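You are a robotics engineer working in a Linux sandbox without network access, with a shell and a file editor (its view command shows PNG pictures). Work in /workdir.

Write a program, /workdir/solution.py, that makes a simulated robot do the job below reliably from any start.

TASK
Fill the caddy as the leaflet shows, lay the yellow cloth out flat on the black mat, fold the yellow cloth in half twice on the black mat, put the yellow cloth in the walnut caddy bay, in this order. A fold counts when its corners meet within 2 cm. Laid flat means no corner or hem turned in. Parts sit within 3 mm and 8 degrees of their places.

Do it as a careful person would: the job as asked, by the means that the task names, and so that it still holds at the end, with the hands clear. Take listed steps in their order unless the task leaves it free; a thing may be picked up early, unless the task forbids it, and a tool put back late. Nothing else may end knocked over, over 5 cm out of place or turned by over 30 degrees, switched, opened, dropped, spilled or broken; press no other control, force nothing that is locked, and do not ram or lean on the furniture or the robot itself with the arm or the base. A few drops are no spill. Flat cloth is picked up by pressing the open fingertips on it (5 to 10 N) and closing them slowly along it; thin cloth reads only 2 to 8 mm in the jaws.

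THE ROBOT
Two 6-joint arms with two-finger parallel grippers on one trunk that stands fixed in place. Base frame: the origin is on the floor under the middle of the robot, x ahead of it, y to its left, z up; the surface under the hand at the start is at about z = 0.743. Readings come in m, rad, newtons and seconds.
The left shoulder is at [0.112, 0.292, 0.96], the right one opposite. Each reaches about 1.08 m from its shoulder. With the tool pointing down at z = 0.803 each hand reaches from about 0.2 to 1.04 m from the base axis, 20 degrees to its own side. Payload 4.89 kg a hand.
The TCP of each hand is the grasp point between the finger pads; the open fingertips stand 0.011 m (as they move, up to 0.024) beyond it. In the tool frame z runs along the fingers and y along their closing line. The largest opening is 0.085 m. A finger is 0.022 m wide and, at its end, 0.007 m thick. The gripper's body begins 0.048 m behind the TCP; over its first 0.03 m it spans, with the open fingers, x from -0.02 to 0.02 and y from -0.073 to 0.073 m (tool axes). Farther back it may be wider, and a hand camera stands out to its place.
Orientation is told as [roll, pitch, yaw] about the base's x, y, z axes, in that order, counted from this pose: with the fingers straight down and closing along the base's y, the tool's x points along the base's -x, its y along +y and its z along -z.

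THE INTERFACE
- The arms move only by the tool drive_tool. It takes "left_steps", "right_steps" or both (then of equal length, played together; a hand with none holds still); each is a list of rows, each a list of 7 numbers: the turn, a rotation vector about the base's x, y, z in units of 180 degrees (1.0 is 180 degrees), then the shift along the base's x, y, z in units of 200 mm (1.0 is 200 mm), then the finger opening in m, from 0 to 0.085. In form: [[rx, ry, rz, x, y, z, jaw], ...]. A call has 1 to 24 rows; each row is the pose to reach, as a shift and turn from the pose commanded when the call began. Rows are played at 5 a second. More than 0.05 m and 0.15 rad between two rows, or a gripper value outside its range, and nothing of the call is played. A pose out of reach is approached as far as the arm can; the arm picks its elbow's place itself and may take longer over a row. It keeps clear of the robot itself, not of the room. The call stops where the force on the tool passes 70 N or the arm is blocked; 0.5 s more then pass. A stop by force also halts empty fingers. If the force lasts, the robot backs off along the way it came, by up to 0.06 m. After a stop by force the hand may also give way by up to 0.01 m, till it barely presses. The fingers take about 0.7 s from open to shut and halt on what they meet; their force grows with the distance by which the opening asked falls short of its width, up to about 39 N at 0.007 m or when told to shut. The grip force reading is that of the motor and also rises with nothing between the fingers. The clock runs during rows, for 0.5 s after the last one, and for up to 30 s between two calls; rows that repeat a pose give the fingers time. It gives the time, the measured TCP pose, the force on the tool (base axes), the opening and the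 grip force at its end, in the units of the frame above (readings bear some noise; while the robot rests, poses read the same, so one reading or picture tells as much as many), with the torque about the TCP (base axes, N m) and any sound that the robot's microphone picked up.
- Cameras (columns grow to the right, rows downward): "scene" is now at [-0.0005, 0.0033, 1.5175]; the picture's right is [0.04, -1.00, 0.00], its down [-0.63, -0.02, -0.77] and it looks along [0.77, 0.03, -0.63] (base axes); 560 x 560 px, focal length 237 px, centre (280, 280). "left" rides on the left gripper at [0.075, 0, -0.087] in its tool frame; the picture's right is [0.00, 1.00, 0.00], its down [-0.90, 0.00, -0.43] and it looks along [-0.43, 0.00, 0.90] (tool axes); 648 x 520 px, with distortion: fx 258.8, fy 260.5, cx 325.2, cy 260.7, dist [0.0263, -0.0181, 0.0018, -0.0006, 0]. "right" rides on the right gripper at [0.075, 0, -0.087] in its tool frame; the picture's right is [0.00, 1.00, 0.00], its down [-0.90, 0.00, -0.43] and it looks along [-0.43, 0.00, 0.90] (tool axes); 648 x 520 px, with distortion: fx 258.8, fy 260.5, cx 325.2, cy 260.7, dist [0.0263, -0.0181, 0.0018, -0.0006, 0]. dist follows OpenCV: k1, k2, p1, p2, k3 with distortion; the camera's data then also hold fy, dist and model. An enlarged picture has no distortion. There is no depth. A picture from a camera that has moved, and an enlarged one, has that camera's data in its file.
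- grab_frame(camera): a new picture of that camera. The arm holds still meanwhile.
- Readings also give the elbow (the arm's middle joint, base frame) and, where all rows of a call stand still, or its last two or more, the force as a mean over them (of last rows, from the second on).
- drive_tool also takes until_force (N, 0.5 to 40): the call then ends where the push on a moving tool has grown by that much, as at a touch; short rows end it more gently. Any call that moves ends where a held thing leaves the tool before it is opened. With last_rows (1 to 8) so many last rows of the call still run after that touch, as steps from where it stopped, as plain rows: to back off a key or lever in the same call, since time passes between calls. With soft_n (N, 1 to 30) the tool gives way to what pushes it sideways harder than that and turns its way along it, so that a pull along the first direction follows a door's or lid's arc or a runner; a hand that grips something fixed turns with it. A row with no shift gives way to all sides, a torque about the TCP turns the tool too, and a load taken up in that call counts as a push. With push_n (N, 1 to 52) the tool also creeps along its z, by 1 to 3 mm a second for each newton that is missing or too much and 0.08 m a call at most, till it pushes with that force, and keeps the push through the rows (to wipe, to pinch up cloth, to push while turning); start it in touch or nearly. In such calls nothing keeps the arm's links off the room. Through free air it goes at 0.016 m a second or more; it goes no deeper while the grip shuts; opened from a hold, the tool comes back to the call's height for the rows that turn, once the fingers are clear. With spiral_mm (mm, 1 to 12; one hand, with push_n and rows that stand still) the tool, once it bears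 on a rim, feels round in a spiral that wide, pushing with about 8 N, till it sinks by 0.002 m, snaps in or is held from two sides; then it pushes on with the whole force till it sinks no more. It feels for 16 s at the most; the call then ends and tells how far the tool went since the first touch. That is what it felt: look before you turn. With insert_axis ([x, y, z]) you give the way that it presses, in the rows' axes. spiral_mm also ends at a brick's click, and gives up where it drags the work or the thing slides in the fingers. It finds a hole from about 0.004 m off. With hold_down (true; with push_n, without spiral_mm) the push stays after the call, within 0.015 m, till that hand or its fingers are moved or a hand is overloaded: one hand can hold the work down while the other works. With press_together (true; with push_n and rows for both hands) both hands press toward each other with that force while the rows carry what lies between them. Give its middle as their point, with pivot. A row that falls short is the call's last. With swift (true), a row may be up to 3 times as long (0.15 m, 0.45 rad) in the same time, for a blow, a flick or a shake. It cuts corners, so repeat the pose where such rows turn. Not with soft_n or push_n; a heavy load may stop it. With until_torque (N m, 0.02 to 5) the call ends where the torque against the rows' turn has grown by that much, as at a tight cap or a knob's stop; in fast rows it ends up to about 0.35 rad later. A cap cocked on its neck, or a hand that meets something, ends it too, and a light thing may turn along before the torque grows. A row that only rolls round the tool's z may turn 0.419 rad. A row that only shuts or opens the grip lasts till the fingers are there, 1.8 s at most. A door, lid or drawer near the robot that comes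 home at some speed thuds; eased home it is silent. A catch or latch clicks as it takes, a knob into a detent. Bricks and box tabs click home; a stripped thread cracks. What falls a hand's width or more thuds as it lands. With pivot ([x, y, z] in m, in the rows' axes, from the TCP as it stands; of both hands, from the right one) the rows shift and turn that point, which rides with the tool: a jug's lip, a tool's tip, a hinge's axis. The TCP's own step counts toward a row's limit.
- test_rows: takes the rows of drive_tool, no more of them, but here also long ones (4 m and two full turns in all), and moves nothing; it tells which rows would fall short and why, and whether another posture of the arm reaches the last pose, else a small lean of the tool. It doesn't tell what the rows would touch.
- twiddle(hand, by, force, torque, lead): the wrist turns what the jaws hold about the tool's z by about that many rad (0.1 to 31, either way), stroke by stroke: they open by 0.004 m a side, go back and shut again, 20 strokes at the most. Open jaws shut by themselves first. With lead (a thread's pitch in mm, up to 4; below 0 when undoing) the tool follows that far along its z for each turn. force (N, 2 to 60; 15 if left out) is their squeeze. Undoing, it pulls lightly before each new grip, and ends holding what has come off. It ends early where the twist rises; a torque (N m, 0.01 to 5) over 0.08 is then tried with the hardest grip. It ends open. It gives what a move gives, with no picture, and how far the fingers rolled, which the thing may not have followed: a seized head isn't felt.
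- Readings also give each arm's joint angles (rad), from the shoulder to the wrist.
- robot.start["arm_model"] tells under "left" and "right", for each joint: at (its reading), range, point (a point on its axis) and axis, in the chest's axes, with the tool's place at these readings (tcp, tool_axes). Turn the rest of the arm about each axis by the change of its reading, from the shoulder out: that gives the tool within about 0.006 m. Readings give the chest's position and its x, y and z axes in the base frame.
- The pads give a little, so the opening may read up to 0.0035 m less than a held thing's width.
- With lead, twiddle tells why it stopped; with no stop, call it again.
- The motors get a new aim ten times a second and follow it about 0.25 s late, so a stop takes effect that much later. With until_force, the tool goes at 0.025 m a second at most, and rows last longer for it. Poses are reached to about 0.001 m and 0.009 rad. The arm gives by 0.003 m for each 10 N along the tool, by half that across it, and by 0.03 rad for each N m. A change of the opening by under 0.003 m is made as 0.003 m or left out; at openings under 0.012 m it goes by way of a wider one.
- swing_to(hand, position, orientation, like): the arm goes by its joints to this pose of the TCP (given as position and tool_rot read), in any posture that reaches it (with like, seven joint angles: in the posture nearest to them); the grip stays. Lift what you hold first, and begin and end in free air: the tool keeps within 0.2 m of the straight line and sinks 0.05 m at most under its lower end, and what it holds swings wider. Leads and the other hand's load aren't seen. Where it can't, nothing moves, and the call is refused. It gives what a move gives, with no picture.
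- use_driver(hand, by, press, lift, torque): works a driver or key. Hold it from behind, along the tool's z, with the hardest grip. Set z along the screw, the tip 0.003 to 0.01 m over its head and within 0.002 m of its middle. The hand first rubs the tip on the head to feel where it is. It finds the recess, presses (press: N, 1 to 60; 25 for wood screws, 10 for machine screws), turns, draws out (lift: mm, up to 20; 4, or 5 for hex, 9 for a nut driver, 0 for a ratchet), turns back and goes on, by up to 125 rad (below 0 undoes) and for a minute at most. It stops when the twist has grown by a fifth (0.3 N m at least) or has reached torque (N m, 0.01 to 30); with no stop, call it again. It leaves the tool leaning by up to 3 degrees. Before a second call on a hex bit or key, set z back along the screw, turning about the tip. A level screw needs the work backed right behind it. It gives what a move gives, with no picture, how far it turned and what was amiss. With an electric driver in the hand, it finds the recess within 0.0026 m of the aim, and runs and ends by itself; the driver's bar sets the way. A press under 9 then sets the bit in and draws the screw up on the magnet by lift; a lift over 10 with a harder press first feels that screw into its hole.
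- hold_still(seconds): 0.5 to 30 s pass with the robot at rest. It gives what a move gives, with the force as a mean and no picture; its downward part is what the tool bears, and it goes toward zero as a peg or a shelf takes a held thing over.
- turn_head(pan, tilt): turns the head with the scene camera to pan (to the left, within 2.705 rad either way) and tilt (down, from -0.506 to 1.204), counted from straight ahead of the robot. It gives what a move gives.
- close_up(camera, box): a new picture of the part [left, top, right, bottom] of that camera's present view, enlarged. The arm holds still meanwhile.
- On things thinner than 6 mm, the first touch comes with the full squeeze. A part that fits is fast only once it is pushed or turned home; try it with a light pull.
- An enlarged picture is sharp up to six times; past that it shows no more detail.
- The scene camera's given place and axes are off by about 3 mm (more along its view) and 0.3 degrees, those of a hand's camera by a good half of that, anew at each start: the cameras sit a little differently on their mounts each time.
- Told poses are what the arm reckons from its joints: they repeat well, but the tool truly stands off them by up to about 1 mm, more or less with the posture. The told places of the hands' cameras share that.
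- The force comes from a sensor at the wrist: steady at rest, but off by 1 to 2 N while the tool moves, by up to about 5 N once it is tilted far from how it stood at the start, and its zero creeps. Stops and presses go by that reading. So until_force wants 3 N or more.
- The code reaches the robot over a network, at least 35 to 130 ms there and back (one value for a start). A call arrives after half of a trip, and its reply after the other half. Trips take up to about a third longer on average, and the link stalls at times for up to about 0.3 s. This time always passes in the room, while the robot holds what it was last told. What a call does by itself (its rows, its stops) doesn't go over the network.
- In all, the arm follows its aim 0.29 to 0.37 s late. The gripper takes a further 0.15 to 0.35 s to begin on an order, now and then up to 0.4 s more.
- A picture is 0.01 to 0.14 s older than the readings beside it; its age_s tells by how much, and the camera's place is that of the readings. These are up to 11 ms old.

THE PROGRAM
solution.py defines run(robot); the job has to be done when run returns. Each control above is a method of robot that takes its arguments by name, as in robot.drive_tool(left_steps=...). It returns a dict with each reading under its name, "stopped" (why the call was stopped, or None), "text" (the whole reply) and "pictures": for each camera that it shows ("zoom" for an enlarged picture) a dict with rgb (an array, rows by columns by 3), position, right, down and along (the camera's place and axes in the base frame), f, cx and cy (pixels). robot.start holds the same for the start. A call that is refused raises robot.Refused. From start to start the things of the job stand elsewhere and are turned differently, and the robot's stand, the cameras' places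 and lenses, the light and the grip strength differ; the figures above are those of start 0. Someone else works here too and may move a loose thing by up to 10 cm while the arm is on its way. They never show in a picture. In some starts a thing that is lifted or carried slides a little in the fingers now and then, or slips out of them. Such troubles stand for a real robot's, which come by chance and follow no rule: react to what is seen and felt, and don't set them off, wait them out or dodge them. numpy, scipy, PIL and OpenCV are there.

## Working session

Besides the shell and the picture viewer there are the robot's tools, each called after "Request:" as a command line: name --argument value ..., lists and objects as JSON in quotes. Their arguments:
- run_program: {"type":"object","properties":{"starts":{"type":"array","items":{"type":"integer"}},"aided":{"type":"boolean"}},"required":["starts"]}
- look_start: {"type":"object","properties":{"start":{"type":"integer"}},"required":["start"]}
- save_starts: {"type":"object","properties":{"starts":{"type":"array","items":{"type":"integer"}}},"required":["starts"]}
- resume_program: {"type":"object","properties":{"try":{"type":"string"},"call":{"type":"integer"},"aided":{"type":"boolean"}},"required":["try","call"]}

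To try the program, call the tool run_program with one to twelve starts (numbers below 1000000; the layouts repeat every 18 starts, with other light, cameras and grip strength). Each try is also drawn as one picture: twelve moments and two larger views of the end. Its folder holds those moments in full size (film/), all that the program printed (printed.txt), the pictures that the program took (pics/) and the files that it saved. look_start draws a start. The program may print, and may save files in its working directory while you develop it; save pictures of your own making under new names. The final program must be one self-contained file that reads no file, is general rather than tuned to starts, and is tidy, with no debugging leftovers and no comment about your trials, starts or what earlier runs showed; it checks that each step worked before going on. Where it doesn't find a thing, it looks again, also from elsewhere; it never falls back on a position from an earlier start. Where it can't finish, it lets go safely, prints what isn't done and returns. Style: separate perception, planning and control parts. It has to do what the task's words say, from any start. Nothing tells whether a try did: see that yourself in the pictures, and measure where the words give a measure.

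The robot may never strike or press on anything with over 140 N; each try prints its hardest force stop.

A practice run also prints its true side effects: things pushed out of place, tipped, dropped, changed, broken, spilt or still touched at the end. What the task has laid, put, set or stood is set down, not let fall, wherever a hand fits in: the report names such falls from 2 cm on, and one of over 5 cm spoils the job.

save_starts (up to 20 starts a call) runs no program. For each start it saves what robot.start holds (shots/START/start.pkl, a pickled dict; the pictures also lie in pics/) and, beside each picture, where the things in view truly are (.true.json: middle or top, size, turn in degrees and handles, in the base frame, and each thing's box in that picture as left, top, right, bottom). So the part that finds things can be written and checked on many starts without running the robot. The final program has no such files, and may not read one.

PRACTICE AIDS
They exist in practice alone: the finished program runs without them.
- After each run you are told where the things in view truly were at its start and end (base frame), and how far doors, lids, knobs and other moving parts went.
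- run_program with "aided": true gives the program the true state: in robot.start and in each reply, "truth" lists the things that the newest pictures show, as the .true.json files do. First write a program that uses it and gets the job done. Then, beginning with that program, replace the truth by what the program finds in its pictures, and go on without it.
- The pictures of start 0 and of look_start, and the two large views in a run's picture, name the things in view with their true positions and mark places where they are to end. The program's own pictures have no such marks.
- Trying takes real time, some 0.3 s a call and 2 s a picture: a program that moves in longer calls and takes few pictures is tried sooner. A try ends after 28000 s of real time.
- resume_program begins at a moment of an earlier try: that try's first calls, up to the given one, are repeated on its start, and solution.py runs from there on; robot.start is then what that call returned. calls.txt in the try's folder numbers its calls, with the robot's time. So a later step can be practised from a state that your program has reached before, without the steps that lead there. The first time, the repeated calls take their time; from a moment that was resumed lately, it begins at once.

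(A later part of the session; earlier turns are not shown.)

```bash
cd /workdir && grep -c "leant" runs/0[89]0_*/log.txt | grep -v ":0"; grep -h "leant" runs/0[89]0_*/log.txt | sed 's/.*| left/left/' | cut -c1-260; grep -n "^ *54[5-9]\b" runs/090_start224/calls.txt | cut -c1-200; ls runs/090_start224/pics | awk -F_ '$1>=535 && $1<=556' | grep png | tr '\n' ' '; grep -n "class ArmModel" -A95 src/a_geometry.py
```

```text
runs/090_start224/log.txt:7
left n=8 [0.4389, -0.0664, 0.7765] [0.974, -0.522, -2.197] w=0.03 g=0.0 F=[-2.3, -2.2, -3.4] EXTRA {'the left forearm leant on something, up to 4 N': ''}
left n=6 [0.4614, -0.0766, 0.7768] [0.976, -0.522, -2.199] w=0.03 g=0.1 F=[-1.4, -3.9, -3.4] STOP stopped in row 5 (left hand): the arm was blocked (forearm on something outside); the comm EXTRA {'the left forearm leant on something, up to 52 N': '', 'hardest 
left n=6 [0.4871, -0.0871, 0.7766] [0.975, -0.522, -2.208] w=0.03 g=0.1 F=[-2.0, -3.1, -2.8] EXTRA {'the left forearm leant on something, up to 24 N': '', 'hardest press of base, trunk or arm so far': '37 N', 'stops so far': 1}
#1004 drive_tool real 6.4 t=2163.8 {} | right n=3 [0.4699, -0.1403, 0.7863] [-0.796, 0.005, 1.571] w=0.02 g=0.0 F=[1.0, 0.7, 0.1] EXTRA {'the left forearm leant on something, up to 9 N': '', 'hardest press of base, trunk or arm so far': '37 N', 'stops so far':
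#1005 drive_tool real 4.1 t=2165.2 {} | right n=3 [0.4373, -0.141, 0.8176] [-0.798, 0.005, 1.572] w=0.02 g=0.1 F=[1.7, 1.1, 0.0] EXTRA {'the left forearm leant on something, up to 13 N': '', 'hardest press of base, trunk or arm so far': '37 N', 'stops so far':
#1006 drive_tool real 10.0 t=2169.8 {} | right n=19 [0.5385, -0.2212, 0.836] [0.704, 0.0, -0.003] w=0.04 g=0.1 F=[2.2, -0.1, 0.9] EXTRA {'the left forearm leant on something, up to 13 N': '', 'hardest press of base, trunk or arm so far': '37 N', 'stops so far'
left n=8 [0.482, -0.1198, 0.7754] [0.796, -0.003, -1.576] w=0.03 g=0.0 F=[-0.1, 1.2, -1.4] EXTRA {'the left forearm leant on something, up to 10 N': '', 'hardest press of base, trunk or arm so far': '37 N', 'stops so far': 1}
545:545 1102.2 s drive_tool
546:546 1103.6 s drive_tool
547:547 1106.0 s drive_tool
548:548 1107.5 s drive_tool
549:549 1109.7 s drive_tool
544_zoom.png 546_zoom.png 212:class ArmModel:
213-    """Closed-form reach of one arm, with the lengths taken from the robot's own arm model."""
214-
215-    def __init__(self, model, chest):
216-        points = np.array(model["point"]) + chest
217-        tcp = np.array(model["tcp"]) + chest
218-        normal = unit(model["axis"][1])
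219-
220-        def in_plane(v):
221-            return float(np.linalg.norm(v - normal * (v @ normal)))
222-
223-        self.base = points[0]
224-        self.upper, self.fore = in_plane(points[3] - points[1]), in_plane(points[4] - points[3])
225-        self.offset = float((tcp - self.base) @ normal)
226-        tool_z = np.array(model["tool_axes"])[2]
227-        self.hand = float((tcp - points[5]) @ tool_z)
228-        self.wrist = in_plane(tcp - self.hand * tool_z - points[5])
229-        self.roll_limit = model["range"][6][1] - 0.05
230-
231-    def azimuth(self, point):
232-        reach = point[:2] - self.base[:2]
233-        return bearing(reach) - np.arcsin(np.clip(self.offset / np.linalg.norm(reach), -1, 1))
234-
235-    def posture(self, pose):
236-        """The reach to spare (negative where the pose can't be taken) and the wrist's two joint centres."""
237-        centre = pose.p - self.hand * pose.axes[:, 2]
238-        azimuth = self.azimuth(centre)
239-        radial, normal = at_height(heading(azimuth), 0), at_height(heading(azimuth + np.pi / 2), 0)
240-        link = np.cross(pose.axes[:, 2], normal)
241-        if np.linalg.norm(link) < 0.3:
242-            return -1.0, centre, centre
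243-        link = unit(link)
244-        first = centre - self.wrist * link
245-        span = np.hypot((first - self.base) @ radial, first[2] - self.base[2])
246-        spare = min(self.upper + self.fore - 0.003 - span, span - 0.16)
247-        return (spare if abs(self.roll(pose)) < self.roll_limit else -1.0), centre, first - self.offset * normal
248-
249-    def roll(self, pose):
250-        """The angle of the last joint, counted like a yaw."""
251-        normal = at_height(heading(self.azimuth(pose.p - self.hand * pose.axes[:, 2]) + np.pi / 2), 0)
252-        link = np.cross(pose.axes[:, 2], normal)
253-        return float(np.arctan2(-pose.axes[:, 1] @ link, -pose.axes[:, 0] @ link))
254-
255-    def capsules(self, pose, jaw):
256-        """The forearm, the wrist and the hand as rows of two end points and a radius."""
257-        _, centre, first = self.posture(pose)
258-        normal = at_height(heading(self.azimuth(centre) + np.pi / 2), 0) * np.sign(self.offset)
259-        second = first + abs(self.offset) * normal
260-        span = max(dist(first, self.base), 1e-3)
261-        along = (span ** 2 + self.upper ** 2 - self.fore ** 2) / (2 * span)
262-        line = unit(first - self.base)
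263-        elbow = self.base + line * along + unit(UP - line * line[2]) * np.sqrt(max(self.upper ** 2 - along ** 2, 0.0))
264-        link = unit(centre - second)
265-        arm = [(elbow, elbow + 0.15 * normal, 0.062), (elbow, first, 0.043), (first - 0.015 * normal, second, 0.044),
266-               (second - 0.015 * link, centre, 0.044)]
267-        tip, half = fingertip_reach(jaw), jaw / 2 + 0.004
268-        hand = [((0, 0, -self.hand - 0.02), (0, 0, -0.1), 0.044), ((0.083, 0, -0.1), (0.04, 0, -0.13), 0.031),
269-                ((-0.045, 0, -0.1), (-0.045, 0, -0.145), 0.02), ((0, -0.04 - half / 3, -0.07), (0, 0.04 + half / 3, -0.07), 0.025),
270-                ((0, half, tip - 0.008), (0, half + 0.008, -0.06), 0.014), ((0, -half, tip - 0.008), (0, -half - 0.008, -0.06), 0.014)]
271-        return np.array([[*a, *b, r] for a, b, r in arm] + [[*pose.to_base(a), *pose.to_base(b), r] for a, b, r in hand])
272-
273-    def spare(self, pose):
274-        return self.posture(pose)[0]
275-
276-    def reaches(self, *poses):
277-        return all(self.spare(pose) > 0 for pose in poses)
278-
279-    def leaning(self, point, yaw, lean=(0.0, 0.0), spare=0.01):
280-        """The pose at this point, leaning away from the shoulder no more than the reach asks."""
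281-        outward = heading(self.azimuth(point))
282-        poses = [Pose(np.array(point, float), tool_axes(yaw, lean + outward * extra)) for extra in np.arange(0, 1.45, 0.05)]
283-        return next((pose for pose in poses if self.spare(pose) > spare), max(poses, key=self.spare))
284-
285-    def angles(self, pose):
286-        """Yaw and lean of a pose, with the yaw counted the way round that the wrist can go."""
287-        yaw, lean = yaw_and_lean(pose.axes)
288-        ahead = self.azimuth(pose.p - self.hand * pose.axes[:, 2]) + self.roll(pose)
289-        return np.array([ahead + wrap(yaw - ahead), *lean])
290-
291-    def between(self, start, goal, count):
292-        """So many even steps from one pose to another."""
293-        first, last = self.angles(start), self.angles(goal)
294-        shares = np.arange(1, count + 1) / count
295-        return [Pose(start.p + share * (goal.p - start.p), tool_axes(yaw, lean))
296-                for share, (yaw, *lean) in zip(shares, first + shares[:, None] * (last - first))]
297-
298-    def turning(self, start, goal):
299-        """The angle that the way between two poses would turn through at its fastest rate."""
300-        frames = [pose.axes for pose in [start, *self.between(start, goal, 6)]]
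301-        return 6 * max(np.linalg.norm(cv2.Rodrigues(b @ a.T)[0]) for a, b in zip(frames, frames[1:]))
302-
303-
304-def capsule_gap(first, second):
305-    """The least gap between two sets of capsules."""
306-    a, b = first[:, None, 0:3], second[None, :, 0:3]
307-    u, v = first[:, None, 3:6] - a, second[None, :, 3:6] - b
```

```bash
cd /workdir; ls; wc -l src/*.py; cat src/g_fold.py
```

```text
__pycache__
build.py
cl0.py
cl1.py
cl2.py
cl3.py
cnt
colstat.py
cut.sh
dev.py
drv_full.py
e1.py
e2.py
e3.py
ed.py
idx.py
last.sh
legs.py
lg.sh
lib0.py
ls.sh
ls2.py
ls3.py
mf.py
mont.py
pics
pl.py
res.txt
rp.py
runs
shots
solution.py
src
src_bak_0045
src_bak_0100
src_bak_1320
src_bak_1520
src_bak_1630
src_bak_1740
src_bak_1930
src_bak_2320
start0
stw.py
stw2.py
t_arm.py
t_band.py
t_bias.py
t_body.py
t_cal.py
t_cal2.py
t_cmp.py
t_col.py
t_dark.py
t_fc.py
t_find.py
t_find2.py
t_fold.py
t_h.py
t_hand.py
t_j.py
t_learn.py
t_nu.py
t_p.py
t_plan.py
t_r1.py
t_r2.py
t_r3.py
t_rel.py
t_rng.py
t_s.py
t_s2.py
t_sc.py
t_sq.py
t_sr.py
t_st.py
t_stat.py
t_sv.py
t_sv2.py
t_sv3.py
t_tab.py
t_tc.py
t_tex.py
t_top.py
t_top2.py
t_v.py
t_w.py
t_x.py
t_z.py
tab.py
vn.sh
vv.sh
   337 src/a_geometry.py
   111 src/b1_kit.py
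   266 src/b2_see.py
   438 src/b3_parts.py
   346 src/b4_cloth.py
   267 src/b9_plan_parts.py
   359 src/b9z_plan_cloth.py
   175 src/b9zz_plan_fold.py
   153 src/c_control.py
   104 src/d_survey.py
   253 src/e_parts.py
   224 src/f_cloth.py
   131 src/g_fold.py
    27 src/h_run.py
  3191 total


# =============================================================================
# The job, last stage: folding the cloth twice and putting it in the bay
# =============================================================================

CORNERS_APART = 0.018


def open_corners(rig, pattern, frame):
    """The two open corners of the halved cloth; None unless both layers end there."""
    view = rig.zoom("scene", frame.to_base(corners_of((0.08, 0.0), (0.2, 0.36), MAT_Z)))
    outer = np.array([corner_near(view, frame, expected, 0.005) for expected in HALVED])
    tops = [pattern.corner_near([view], frame, expected, lambda xy: MAT_Z + 0.003) for expected in HALVED]
    note('halved', picture=view, outer=(outer * 1000).round().tolist(), tops=[t is not None and (t * 1000).round().tolist() for t in tops],
         true=[(frame.to_local(c)[:2] * 1000).round().tolist() for c in SPY[0].things.get('yellow cloth', {}).get('own_corners', [])])
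    together = all(top is not None and dist(top, corner) < 0.012 and top[0] < HALVED[0, 0] + 0.0085 for top, corner in zip(tops, outer))
    return outer if together and np.all(np.abs(outer - HALVED) < (0.0085, 0.012)) else None


def fold_once(rig, holds, pattern, frame):
    """Folds the flat cloth in half and keeps hold of the crease. Returns its two open corners; None where it failed."""
    if not pinch_up(rig, holds):
        return None
    hang, lay_down, lift_again = placed(halving(), frame, rig.arm)
    lift = Step({hold.hand: [over_fingertips(rig.arm[hold.hand], at_height(hold.pinch.spot, MAT_Z + z), bearing(hold.pinch.inward))
                             for z in (0.06, 0.17)] for hold in holds}, settle=2, holding=HANDS)
    for first in (lift, lift_again, lift_again):
        if not run_script(rig, [first, hang, lay_down]):
            return None
        corners = open_corners(rig, pattern, frame)
        if corners is not None:
            return corners
    return None


def take_hem(rig, frame, corner):
    """Takes both layers of the halved cloth's right-hand hem, at the crease and at this corner. Returns whether it holds them."""
    for opening, lift in zip((handing_over(corner), leaving_corner(corner)), HEM_LIFTS):
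        if not run_script(rig, placed(opening + following_hem(corner, lift), frame, rig.arm)):
            return False
        note('hem', w=rig.width(RIGHT))
        if rig.width(RIGHT) > 0.0016:
            break
    return has_cloth(rig, RIGHT)


def fold_again(rig, frame, corners):
    """Folds the halved cloth in half again and lets it go. Returns whether the hands kept their holds."""
    if not (take_hem(rig, frame, corners[1]) and run_script(rig, placed(turning_over(corners)[:1], frame, rig.arm))):
        return False
    view = rig.zoom(RIGHT, frame.to_base(corners_of(corners[0], (0.1, 0.1), MAT_Z)))
    fixed = corner_near(view, frame, corners[0], 0.002)
    note('corner', view=view, at=(fixed * 1000).round(), true=[(frame.to_local(c)[:2] * 1000).round().tolist() for c in SPY[0].things.get('yellow cloth', {}).get('own_corners', [])])
    return dist(fixed, corners[0]) < 0.035 and run_script(rig, placed(turning_over(np.array([fixed, corners[1]]))[1:], frame, rig.arm))


def check_stack(rig, world, expected, pattern):
    """The folded cloth near a level pose; None unless it is a quarter whose corners meet."""
    step_aside(rig, LEFT)
    for distance in (0.36, 0.3):
        relief = scan(rig, world, RIGHT, expected.p[:2], half=0.15, distance=distance)
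        stack = measure_stack(relief, pattern, bearing(expected.axes[:, 0])) if relief.share > 0.1 else None
        note('folded', relief=relief, stack=stack and ((stack.size * 1000).round(), round(stack.fill, 2), round(float(stack.spread), 3)))
        if not (stack and stack.is_a_quarter):
            break
        if np.isfinite(stack.spread):
            return stack if stack.spread < CORNERS_APART else None
    return None


def fold_twice(rig, world, flat):
    """Folds the flat cloth with this pattern in half twice on the mat.

    Returns the stack and the pattern of its topmost layer; None where it isn't folded well.
    """
    find_moved_caddy(rig, world)
    mat, obstacles = world.bench.mat, world.obstacles()
    frame = next((frame for frame, stages in fold_frames(rig.arm, mat, obstacles) if rig.can_follow(stages)), None)
    if frame is None:
        raise Unfinished("there is no room to fold the cloth")
    holds = plan_halving_holds(rig.arm, flat.corners, obstacles)
    if holds is None:
        return None
    pattern = flat.turned(bearing(holds[0].pinch.spot - holds[1].pinch.spot) - np.pi / 2)
    note('frame', at=(frame.p - mat.p)[:2], dump=pattern)
    corners = fold_once(rig, holds, pattern, frame)
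    if corners is None or not fold_again(rig, frame, corners):
        release(rig, world, *HANDS)
        return None
    rig.move({hand: risen(rig, hand, TRAVEL_Z - 0.04) for hand in HANDS})
    stack = check_stack(rig, world, frame @ level_pose(0.06, CLOTH_SIDE / 4, 0.0), pattern.turned(np.pi))
    return (stack, pattern.turned(np.pi)) if stack and is_on_mat(stack.corners, mat, 0.012) else None


def take_crease(rig, stack):
    """Takes the stack by the middle of its last crease. Returns whether every layer is in the jaws."""
    for rise in (0.011, 0.013, 0.011):
        rows = ploughing(stack, rise)
        first = rows[0][0]
        if rig.move({RIGHT: [risen(rig, RIGHT, MAT_Z + 0.06), first.raised(0.03), first]}, jaw=PLOUGH_JAW):
            return False
        rig.play({RIGHT: rows}, push_n=8)
        rig.move({RIGHT: rig.aim[RIGHT].raised(0.002)}, settle=1)
        note('plough', w=rig.width(RIGHT), rise=rise)
        if rig.jaw[RIGHT] == 0 and rig.width(RIGHT) > 0.0036:
            return True
        rig.move({RIGHT: rig.aim[RIGHT].shifted(0.007 * UP - 0.022 * stack.pose.axes[:, 1])}, jaw=0.03, speed=0.03, settle=1)
    return False


def stow(rig, world, stack, pattern):
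    """Lays the folded cloth into the caddy's bay. Returns whether it lies there, still folded."""
    caddy = world.bench.caddy
    if not (take_crease(rig, stack) and run_script(rig, drawing_in(rig.aim[RIGHT], caddy))):
        release(rig, world, RIGHT)
        return False
    stack = check_stack(rig, world, caddy @ level_pose(*BAY_CENTRE, 0.0), pattern)
    return stack is not None and is_in_bay(stack.corners, caddy)


def put_cloth_away(rig, world):
    """Lays the cloth flat, folds it and stows it; where a step fails it begins again with laying it flat."""
    folded = None
    try:
        while not (folded and stow(rig, world, *folded)):
            folded = fold_twice(rig, world, spread_out(rig, world))
    finally:
        holding = [hand for hand in HANDS if has_cloth(rig, hand)]
        if holding:
            release(rig, world, *holding)
```

```bash
cd /workdir; cat src/b9zz_plan_fold.py; cat src/h_run.py; cat stw2.py
```

```text
# =============================================================================
# Planning: folding the cloth and laying it into the bay
# =============================================================================
# The folds are planned in a level frame whose origin lies between the fingertips as the first fold ends. Its x runs
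# from the crease to the open edge and its y to the left.

HEM_INSET = 0.014
HALF_SPAN = CLOTH_SIDE / 2 - HEM_INSET
HALVED = np.array([[0.133, CLOTH_SIDE / 2 + 0.002], [0.133, -CLOTH_SIDE / 2 - 0.002]])
CREASE_GRIP, CORNER_GRIP = np.array([0.004, 0.02 - HALF_SPAN]), np.array([-0.013, 0.02])
FOLD_SITES = ((-0.12, 0.025), (-0.14, 0.022), (-0.158, 0.015), (-0.095, 0.025), (-0.07, 0.028), (-0.04, 0.028), (-0.025, 0.028))
SCOOP_GAP, SCOOP_ENTRY, HEM_LIFTS = 0.002, 0.054, (0.05, 0.058)
FORWARD_SCOOP, SIDE_SCOOP = tool_axes(-np.pi / 2, (0.8, 0.0)), tool_axes(0.0, (0.0, 0.7))
PLOUGH_JAW, PLOUGH_ASIDE = 0.05, 0.02


def tips_at(xy, z, axes, jaw=0.0):
    """The pose with the fingertips so high over a point of the mat."""
    return Pose(at_height(xy, MAT_Z + z) - axes[:, 2] * fingertip_reach(jaw), axes)


def scoop_at(xy, z, axes, jaw):
    """The pose of a leaning hand with the edge of its lower pad over a point, and that finger so high over the mat."""
    side, reach = -np.sign(axes[2, 1]), fingertip_reach(jaw)
    drop = min((axes @ [x * FINGER_WIDTH / 2, side * (jaw / 2 + FINGER_THICKNESS), reach])[2] for x in (-1, 1))
    return Pose(at_height(xy - (axes @ [0.0, side * jaw / 2, reach])[:2], MAT_Z + z - drop), axes)


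def within_reach(arm, pose):
    """The pose leaned about its fingertips, away from the shoulder, as far as the reach asks."""
    return pose if arm.spare(pose) > 0.006 else over_fingertips(arm, fingertips(pose), *yaw_and_lean(pose.axes))


def placed(steps, frame, arms):
    """Steps given in a frame, in the base frame."""
    return [replace(step, ways={hand: [within_reach(arms[hand], frame @ pose) for pose in way] for hand, way in step.ways.items()})
            for step in steps]


def halving():
    """Lets the cloth hang doubled from the middles of its side hems, lays it down toward the robot, and lifts it again."""
    def ways(*stages):
        return {hand: [tips_at((x, OUTWARD[hand] * HALF_SPAN), z, tool_axes(-OUTWARD[hand] * np.pi / 2, (lean, 0.0)))
                       for x, z, lean in stages] for hand in HANDS}

    return [Step(ways((0.225, 0.17, 0.0)), settle=2, holding=HANDS),
            Step(ways((0.21, 0.14, 0.1), (0.13, 0.105, 0.3), (0.06, 0.06, 0.55), (0.0, 0.016, 0.8)), settle=1, holding=HANDS),
            Step(ways((0.08, 0.1, 0.4)), holding=HANDS)]


def handing_over(corner):
    """The right hand lifts the end of the halved cloth's crease for the left one to take it over."""
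    mirrored = tool_axes(np.pi / 2, (0.8, 0.0))
    fanned = turn(-0.8 * FORWARD_SCOOP[:, 1] * np.sign(FORWARD_SCOOP[2, 1])) @ FORWARD_SCOOP
    lifted = tips_at((0.002, -HALF_SPAN), 0.028, mirrored)
    backed = lifted.shifted(-0.045 * mirrored[:, 2])
    waiting = scoop_at(np.array([SCOOP_ENTRY, corner[1] - 0.07]), 0.06, SIDE_SCOOP, 0.04)
    return [
        Step({}, {LEFT: 0.02}, settle=3),
        Step({LEFT: [tips_at((-0.04, HALF_SPAN), 0.024, FORWARD_SCOOP)], RIGHT: [lifted]}, holding=(RIGHT,)),
        Step({LEFT: [scoop_at(CREASE_GRIP + (-0.049, 0.036), 0.004, fanned, 0.03)]}, {LEFT: 0.03}, 0.15, 1),
        Step({LEFT: [scoop_at(CREASE_GRIP + (0.0, 0.016), SCOOP_GAP, fanned, 0.03)]}, speed=0.06, settle=1),
        Step({}, {RIGHT: 0.02}, settle=3),
        Step({RIGHT: [backed]}),
        Step({RIGHT: [backed.shifted(np.array([0.0, -0.06, 0.05])), waiting]}, {RIGHT: 0.04}, 0.22),
        Step({LEFT: [scoop_at(CREASE_GRIP, SCOOP_GAP, FORWARD_SCOOP, 0.03)]}, speed=0.06, settle=1),
        Step({LEFT: [tips_at(CREASE_GRIP, 0.012, FORWARD_SCOOP)]}, {LEFT: 0.0}, settle=2, holding=(LEFT,)),
    ]


def following_hem(corner, lift):
    """The left hand lifts the hem so high, and the right one gets a finger under both layers and follows them to this corner."""
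    raised = tips_at(CREASE_GRIP + (0.011, 0.0), lift, FORWARD_SCOOP)
    entry, grip = np.array([SCOOP_ENTRY, corner[1]]), corner + CORNER_GRIP
    return [
        Step({LEFT: [raised], RIGHT: [scoop_at(entry - (0.0, 0.025), 0.03, SIDE_SCOOP, 0.04)]}, speed=0.08, settle=1, holding=(LEFT,)),
        Step({RIGHT: [scoop_at(entry - (0.0, 0.008), SCOOP_GAP + 0.001, SIDE_SCOOP, 0.04),
                      scoop_at(entry + (0.0, 0.022), SCOOP_GAP, SIDE_SCOOP, 0.04)]}, speed=0.05, settle=1),
        Step({LEFT: [raised, tips_at(CREASE_GRIP, 0.02, FORWARD_SCOOP)],
              RIGHT: [scoop_at(grip - (back, 0.0), SCOOP_GAP, SIDE_SCOOP, 0.04) for back in (0.03, 0.0)]}, speed=0.05, settle=1),
        Step({RIGHT: [tips_at(grip, 0.012, SIDE_SCOOP)]}, {RIGHT: 0.0}, settle=3, holding=(LEFT,)),
    ]


def leaving_corner(corner):
    """The right hand lets this corner go and draws its finger out from under it."""
    return [Step({RIGHT: [scoop_at(corner + CORNER_GRIP, SCOOP_GAP, SIDE_SCOOP, 0.04)]}, {RIGHT: 0.04}, 0.03, 2),
            Step({RIGHT: [scoop_at(corner + (CORNER_GRIP[0], y), z, SIDE_SCOOP, 0.04) for y, z in ((-0.02, 0.004), (-0.03, 0.03))]},
                 speed=0.06)]


def turning_over(corners):
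    """Turns the hem held over like a page, till the right of these two open corners lies on the left one.

    The first step ends with the hem in the air and the left corner in the right hand's view.
    """
    def arc(start, end, height, angle):
        return start + (end - start) * (1 - np.cos(angle)) / 2, 0.018 + height * dist(start, end) / 2 * np.sin(angle)

    crease_end = CREASE_GRIP * (1, 0) + corners[0] - (HALVED[0, 0], 0.04)
    corner_end = corners[0] + (CORNER_GRIP[0], -0.034)
    angles = np.linspace(0, np.pi, 13)[1:]
    left = [tips_at(*arc(CREASE_GRIP, crease_end, 0.85, angle), tool_axes(angle - np.pi / 2, (0.8 + 0.45 * np.sin(angle), 0.0)))
            for angle in angles]
    right = [tips_at(*arc(corners[1] + CORNER_GRIP, corner_end, 0.9, angle), tool_axes(0.0, (0.0, max(0.0, 0.7 * (1 - angle / 1.9)))))
             for angle in angles]
    return [
        Step({LEFT: left[:8], RIGHT: right[:8]}, speed=0.08, settle=1, holding=HANDS),
        Step({LEFT: left[8:], RIGHT: right[8:]}, speed=0.08, settle=1, holding=HANDS),
        Step({RIGHT: [right[-1].shifted(np.array([0.0, 0.02, 0.0]))]}, {LEFT: 0.02, RIGHT: 0.04}, 0.035, 1),
        Step({LEFT: [left[-1].shifted(np.array([-0.04, 0.0, 0.008]))], RIGHT: [right[-1].shifted(np.array([0.0, 0.02, 0.03]))]}, speed=0.06),
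    ]


def fold_frames(arms, mat, obstacles):
    """The frames in which both folds can be made clear of the things, each with its stages, the handiest first."""
    script = halving()[:2] + handing_over(HALVED[1]) + following_hem(HALVED[1], HEM_LIFTS[0]) + turning_over(HALVED)
    found = []
    for site in FOLD_SITES:
        frame = mat @ level_pose(*site, 0.0)
        stages = stages_of(placed(script, frame, arms))
        if all(room(arms[hand], hand_body(jaw), pose, obstacles, girth=0.055) > 0.002
               for stage in stages for hand, (pose, jaw) in stage.items()) and all(
                capsule_gap(*(arms[hand].capsules(*stage[hand]) for hand in HANDS)) > 0.004 for stage in stages):
            leaning = max(dist(stage[hand][0].axes[:, 2], frame.axes @ wanted[hand][0].axes[:, 2])
                          for stage, wanted in zip(stages, stages_of(script)) for hand in HANDS)
            found.append((round(leaning, 2), frame, stages))
    return [option[1:] for option in sorted(found, key=lambda option: option[0])]


def plan_halving_holds(arms, corners, obstacles):
    """Holds on the middles of the two hems of the flat cloth that face the most to the left and the right; or None."""
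    middles = (corners + np.roll(corners, -1, 0)) / 2
    for side in np.argsort(-middles[:, 1])[:2]:
        holds = []
        for hand, hem in zip(HANDS, (side, (side + 2) % 4)):
            inward = unit(corners.mean(0) - middles[hem])
            pinch = Pinch(middles[hem] + HEM_INSET * inward, across(inward), inward, MAT_Z, 0.004, 0.0, CREASE_JAW)
            pose = fingertip_pose(arms[hand], pinch.spot, MAT_Z, bearing(inward), pinch.jaw)
            if pose is not None and room(arms[hand], hand_body(pinch.jaw), pose, obstacles) > 0.004:
                holds.append(Hold(hand, pinch, pose, 0.0, 0.0))
        if len(holds) == 2:
            return holds
    return None


def ploughing(stack, rise):
    """The poses and openings that plough the stack's crease, with all its layers, into the jaws.

    The inner fingertip stays on the stack, so much higher than the outer one, which slides toward it on the mat.
    """
    inward, yaw = stack.pose.axes[:2, 1], bearing(stack.pose.axes[:, 0])
    pinned = stack.pose.to_base([PLOUGH_ASIDE, PLOUGH_JAW - 0.006 - stack.size[1] / 2, 0.0])[:2]
    rows = []
    for jaw in np.pad(np.linspace(PLOUGH_JAW, 0, 12), 5, mode="edge"):
        tilt = min(0.6, np.arcsin(min(1.0, rise / (jaw + FINGER_THICKNESS))))
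        height = 0.004 + (jaw / 2 + FINGER_THICKNESS) * np.sin(tilt)
        rows.append((tips_at(pinned - inward * jaw / 2 * np.cos(tilt), height, tool_axes(yaw, inward * tilt), PLOUGH_JAW), jaw))
    return rows


def drawing_in(hold, caddy):
    """Draws the stack by its crease, held with this pose, low over the rim and down into the bay."""
    def over_bay(*stages):
        return [caddy @ tips_at((BAY_CENTRE[0] + PLOUGH_ASIDE - 0.003, y), z, tool_axes(0.0)) for y, z in stages]

    yaw = yaw_and_lean(hold.axes)[0]
    start = [tips_at(fingertips(hold)[:2] + shift * heading(yaw - np.pi / 2), z, tool_axes(yaw, heading(yaw + np.pi / 2) * tilt))
             for shift, z, tilt in ((0.002, 0.014, 0.25), (0.03, 0.02, 0.0))]
    return [Step({RIGHT: start + over_bay((0.21, 0.02), (0.15, 0.062))}, speed=0.07, settle=1, holding=(RIGHT,)),
            Step({RIGHT: over_bay((0.08, 0.062), (0.04, 0.04), (0.0, 0.025), (-0.046, 0.018))}, speed=0.07, settle=1, holding=(RIGHT,)),
            Step({RIGHT: over_bay((-0.062, 0.018))}, {RIGHT: 0.032}, 0.03, 1),
            Step({RIGHT: over_bay((-0.062, 0.12))})]


# =============================================================================
# The whole job
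# =============================================================================

def hands_off(rig):
    """Sets down whatever the hands still hold, and takes them clear of the table."""
    for hand in HANDS:
        if rig.jaw[hand] == 0 and rig.width(hand) > 0.0007:
            rig.move({hand: rig.aim[hand].at_z(MAT_Z + 0.03)}, until_force=4)
            rig.set_jaws([hand], rig.width(hand) + 0.015, rows=3)
    step_aside(rig, *HANDS)


def run(robot):
    rig = Rig(robot)
    undone = ["filling the caddy", "laying the cloth flat, folding it twice and putting it in the bay"]
    try:
        world = World(set_up(rig))
        fill_caddy(rig, world)
        undone.pop(0)
        put_cloth_away(rig, world)
    except (Unfinished, robot.Refused) as trouble:
        print(f"Stopped, because {trouble}. Not done: {'; '.join(undone)}.")
    finally:
        hands_off(rig)
from dev import *
def trace(g,w,tag,pic=True):
    v=g.zoom('scene',np.array(SPY[0].things['yellow cloth']['own_corners'])+(-0.06,-0.07,0),margin=42)
    C=np.array(SPY[0].things['yellow cloth']['own_corners']); 
    log('>> T %-7s sp %2d/%2d'%(tag,spatial.distance.pdist(C[:,:2]).max()*1000,spatial.distance.pdist(C).max()*1000),' '.join('%d,%d,%d'%tuple(np.round((x-C.mean(0))*1000)) for x in C),'z %d w %.1f'%((C[:,2].mean()-MAT_Z)*1000,g.width(RIGHT)*1000))
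    if pic: save(cv2.resize(v.rgb,(420,420),interpolation=cv2.INTER_AREA),tag)
def plough3(g,stack,jaw,rise,maxtilt,gap,dx=0.0,force=8,shut=5):
    inward,yaw=stack.pose.axes[:2,1],bearing(stack.pose.axes[:,0])
    pinned=stack.pose.p[:2]+inward*(jaw-gap-stack.size[1]/2)+dx*heading(yaw); rows=[]
    for j in jaw*np.array([1,1,1,1,1,*np.linspace(1,0,int(jaw/0.0042)+1)]+[0]*shut):
        tilt=min(maxtilt,np.arcsin(min(1.0,rise/(j+FINGER_THICKNESS))))
        rows.append((tips_at(pinned-inward*j/2*np.cos(tilt),0.004+(j/2+FINGER_THICKNESS)*np.sin(tilt),tool_axes(yaw,inward*tilt),jaw),j))
    first=rows[0][0]
    g.move({RIGHT:[risen(g,RIGHT,MAT_Z+0.06),first.raised(0.03),first]},jaw=jaw)
    g.play({RIGHT:rows},push_n=force)
    log('>> plough',jaw,rise,maxtilt,gap,dx,'w',g.width(RIGHT),g.reading['right_grasp_force'],g.force(RIGHT))
    trace(g,None,'plough',False)
def side_view(g,tag):
    v=g.zoom(RIGHT,fingertips(g.pose(RIGHT))+0.035*np.array([[0,1,0.6],[0,-1,-0.6]])); save(cv2.resize(v.rgb,(420,340),interpolation=cv2.INTER_AREA),tag)
def start_stack(robot):
    g=begin(robot); w=cloth_world(g); n=int(os.path.basename(os.getcwd())[:3])
    stack,pat=pickle.load(open('/workdir/pics/stack0.pkl','rb'))
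    r=scan(g,w,RIGHT,stack.pose.p[:2],half=0.15,distance=0.36); stack=measure_stack(r,pat,0)
    return g,w,stack,pat,n
def carry_in(g,w,steps,pat):
    side_view(g,'shut')
    for i,s in enumerate(steps):
        run_script(g,[s]); trace(g,w,'s%d'%i,i==0)
        if i==1: side_view(g,'down')
    check_stack(g,w,w.bench.caddy@level_pose(*BAY_CENTRE,0.0),pat)
```

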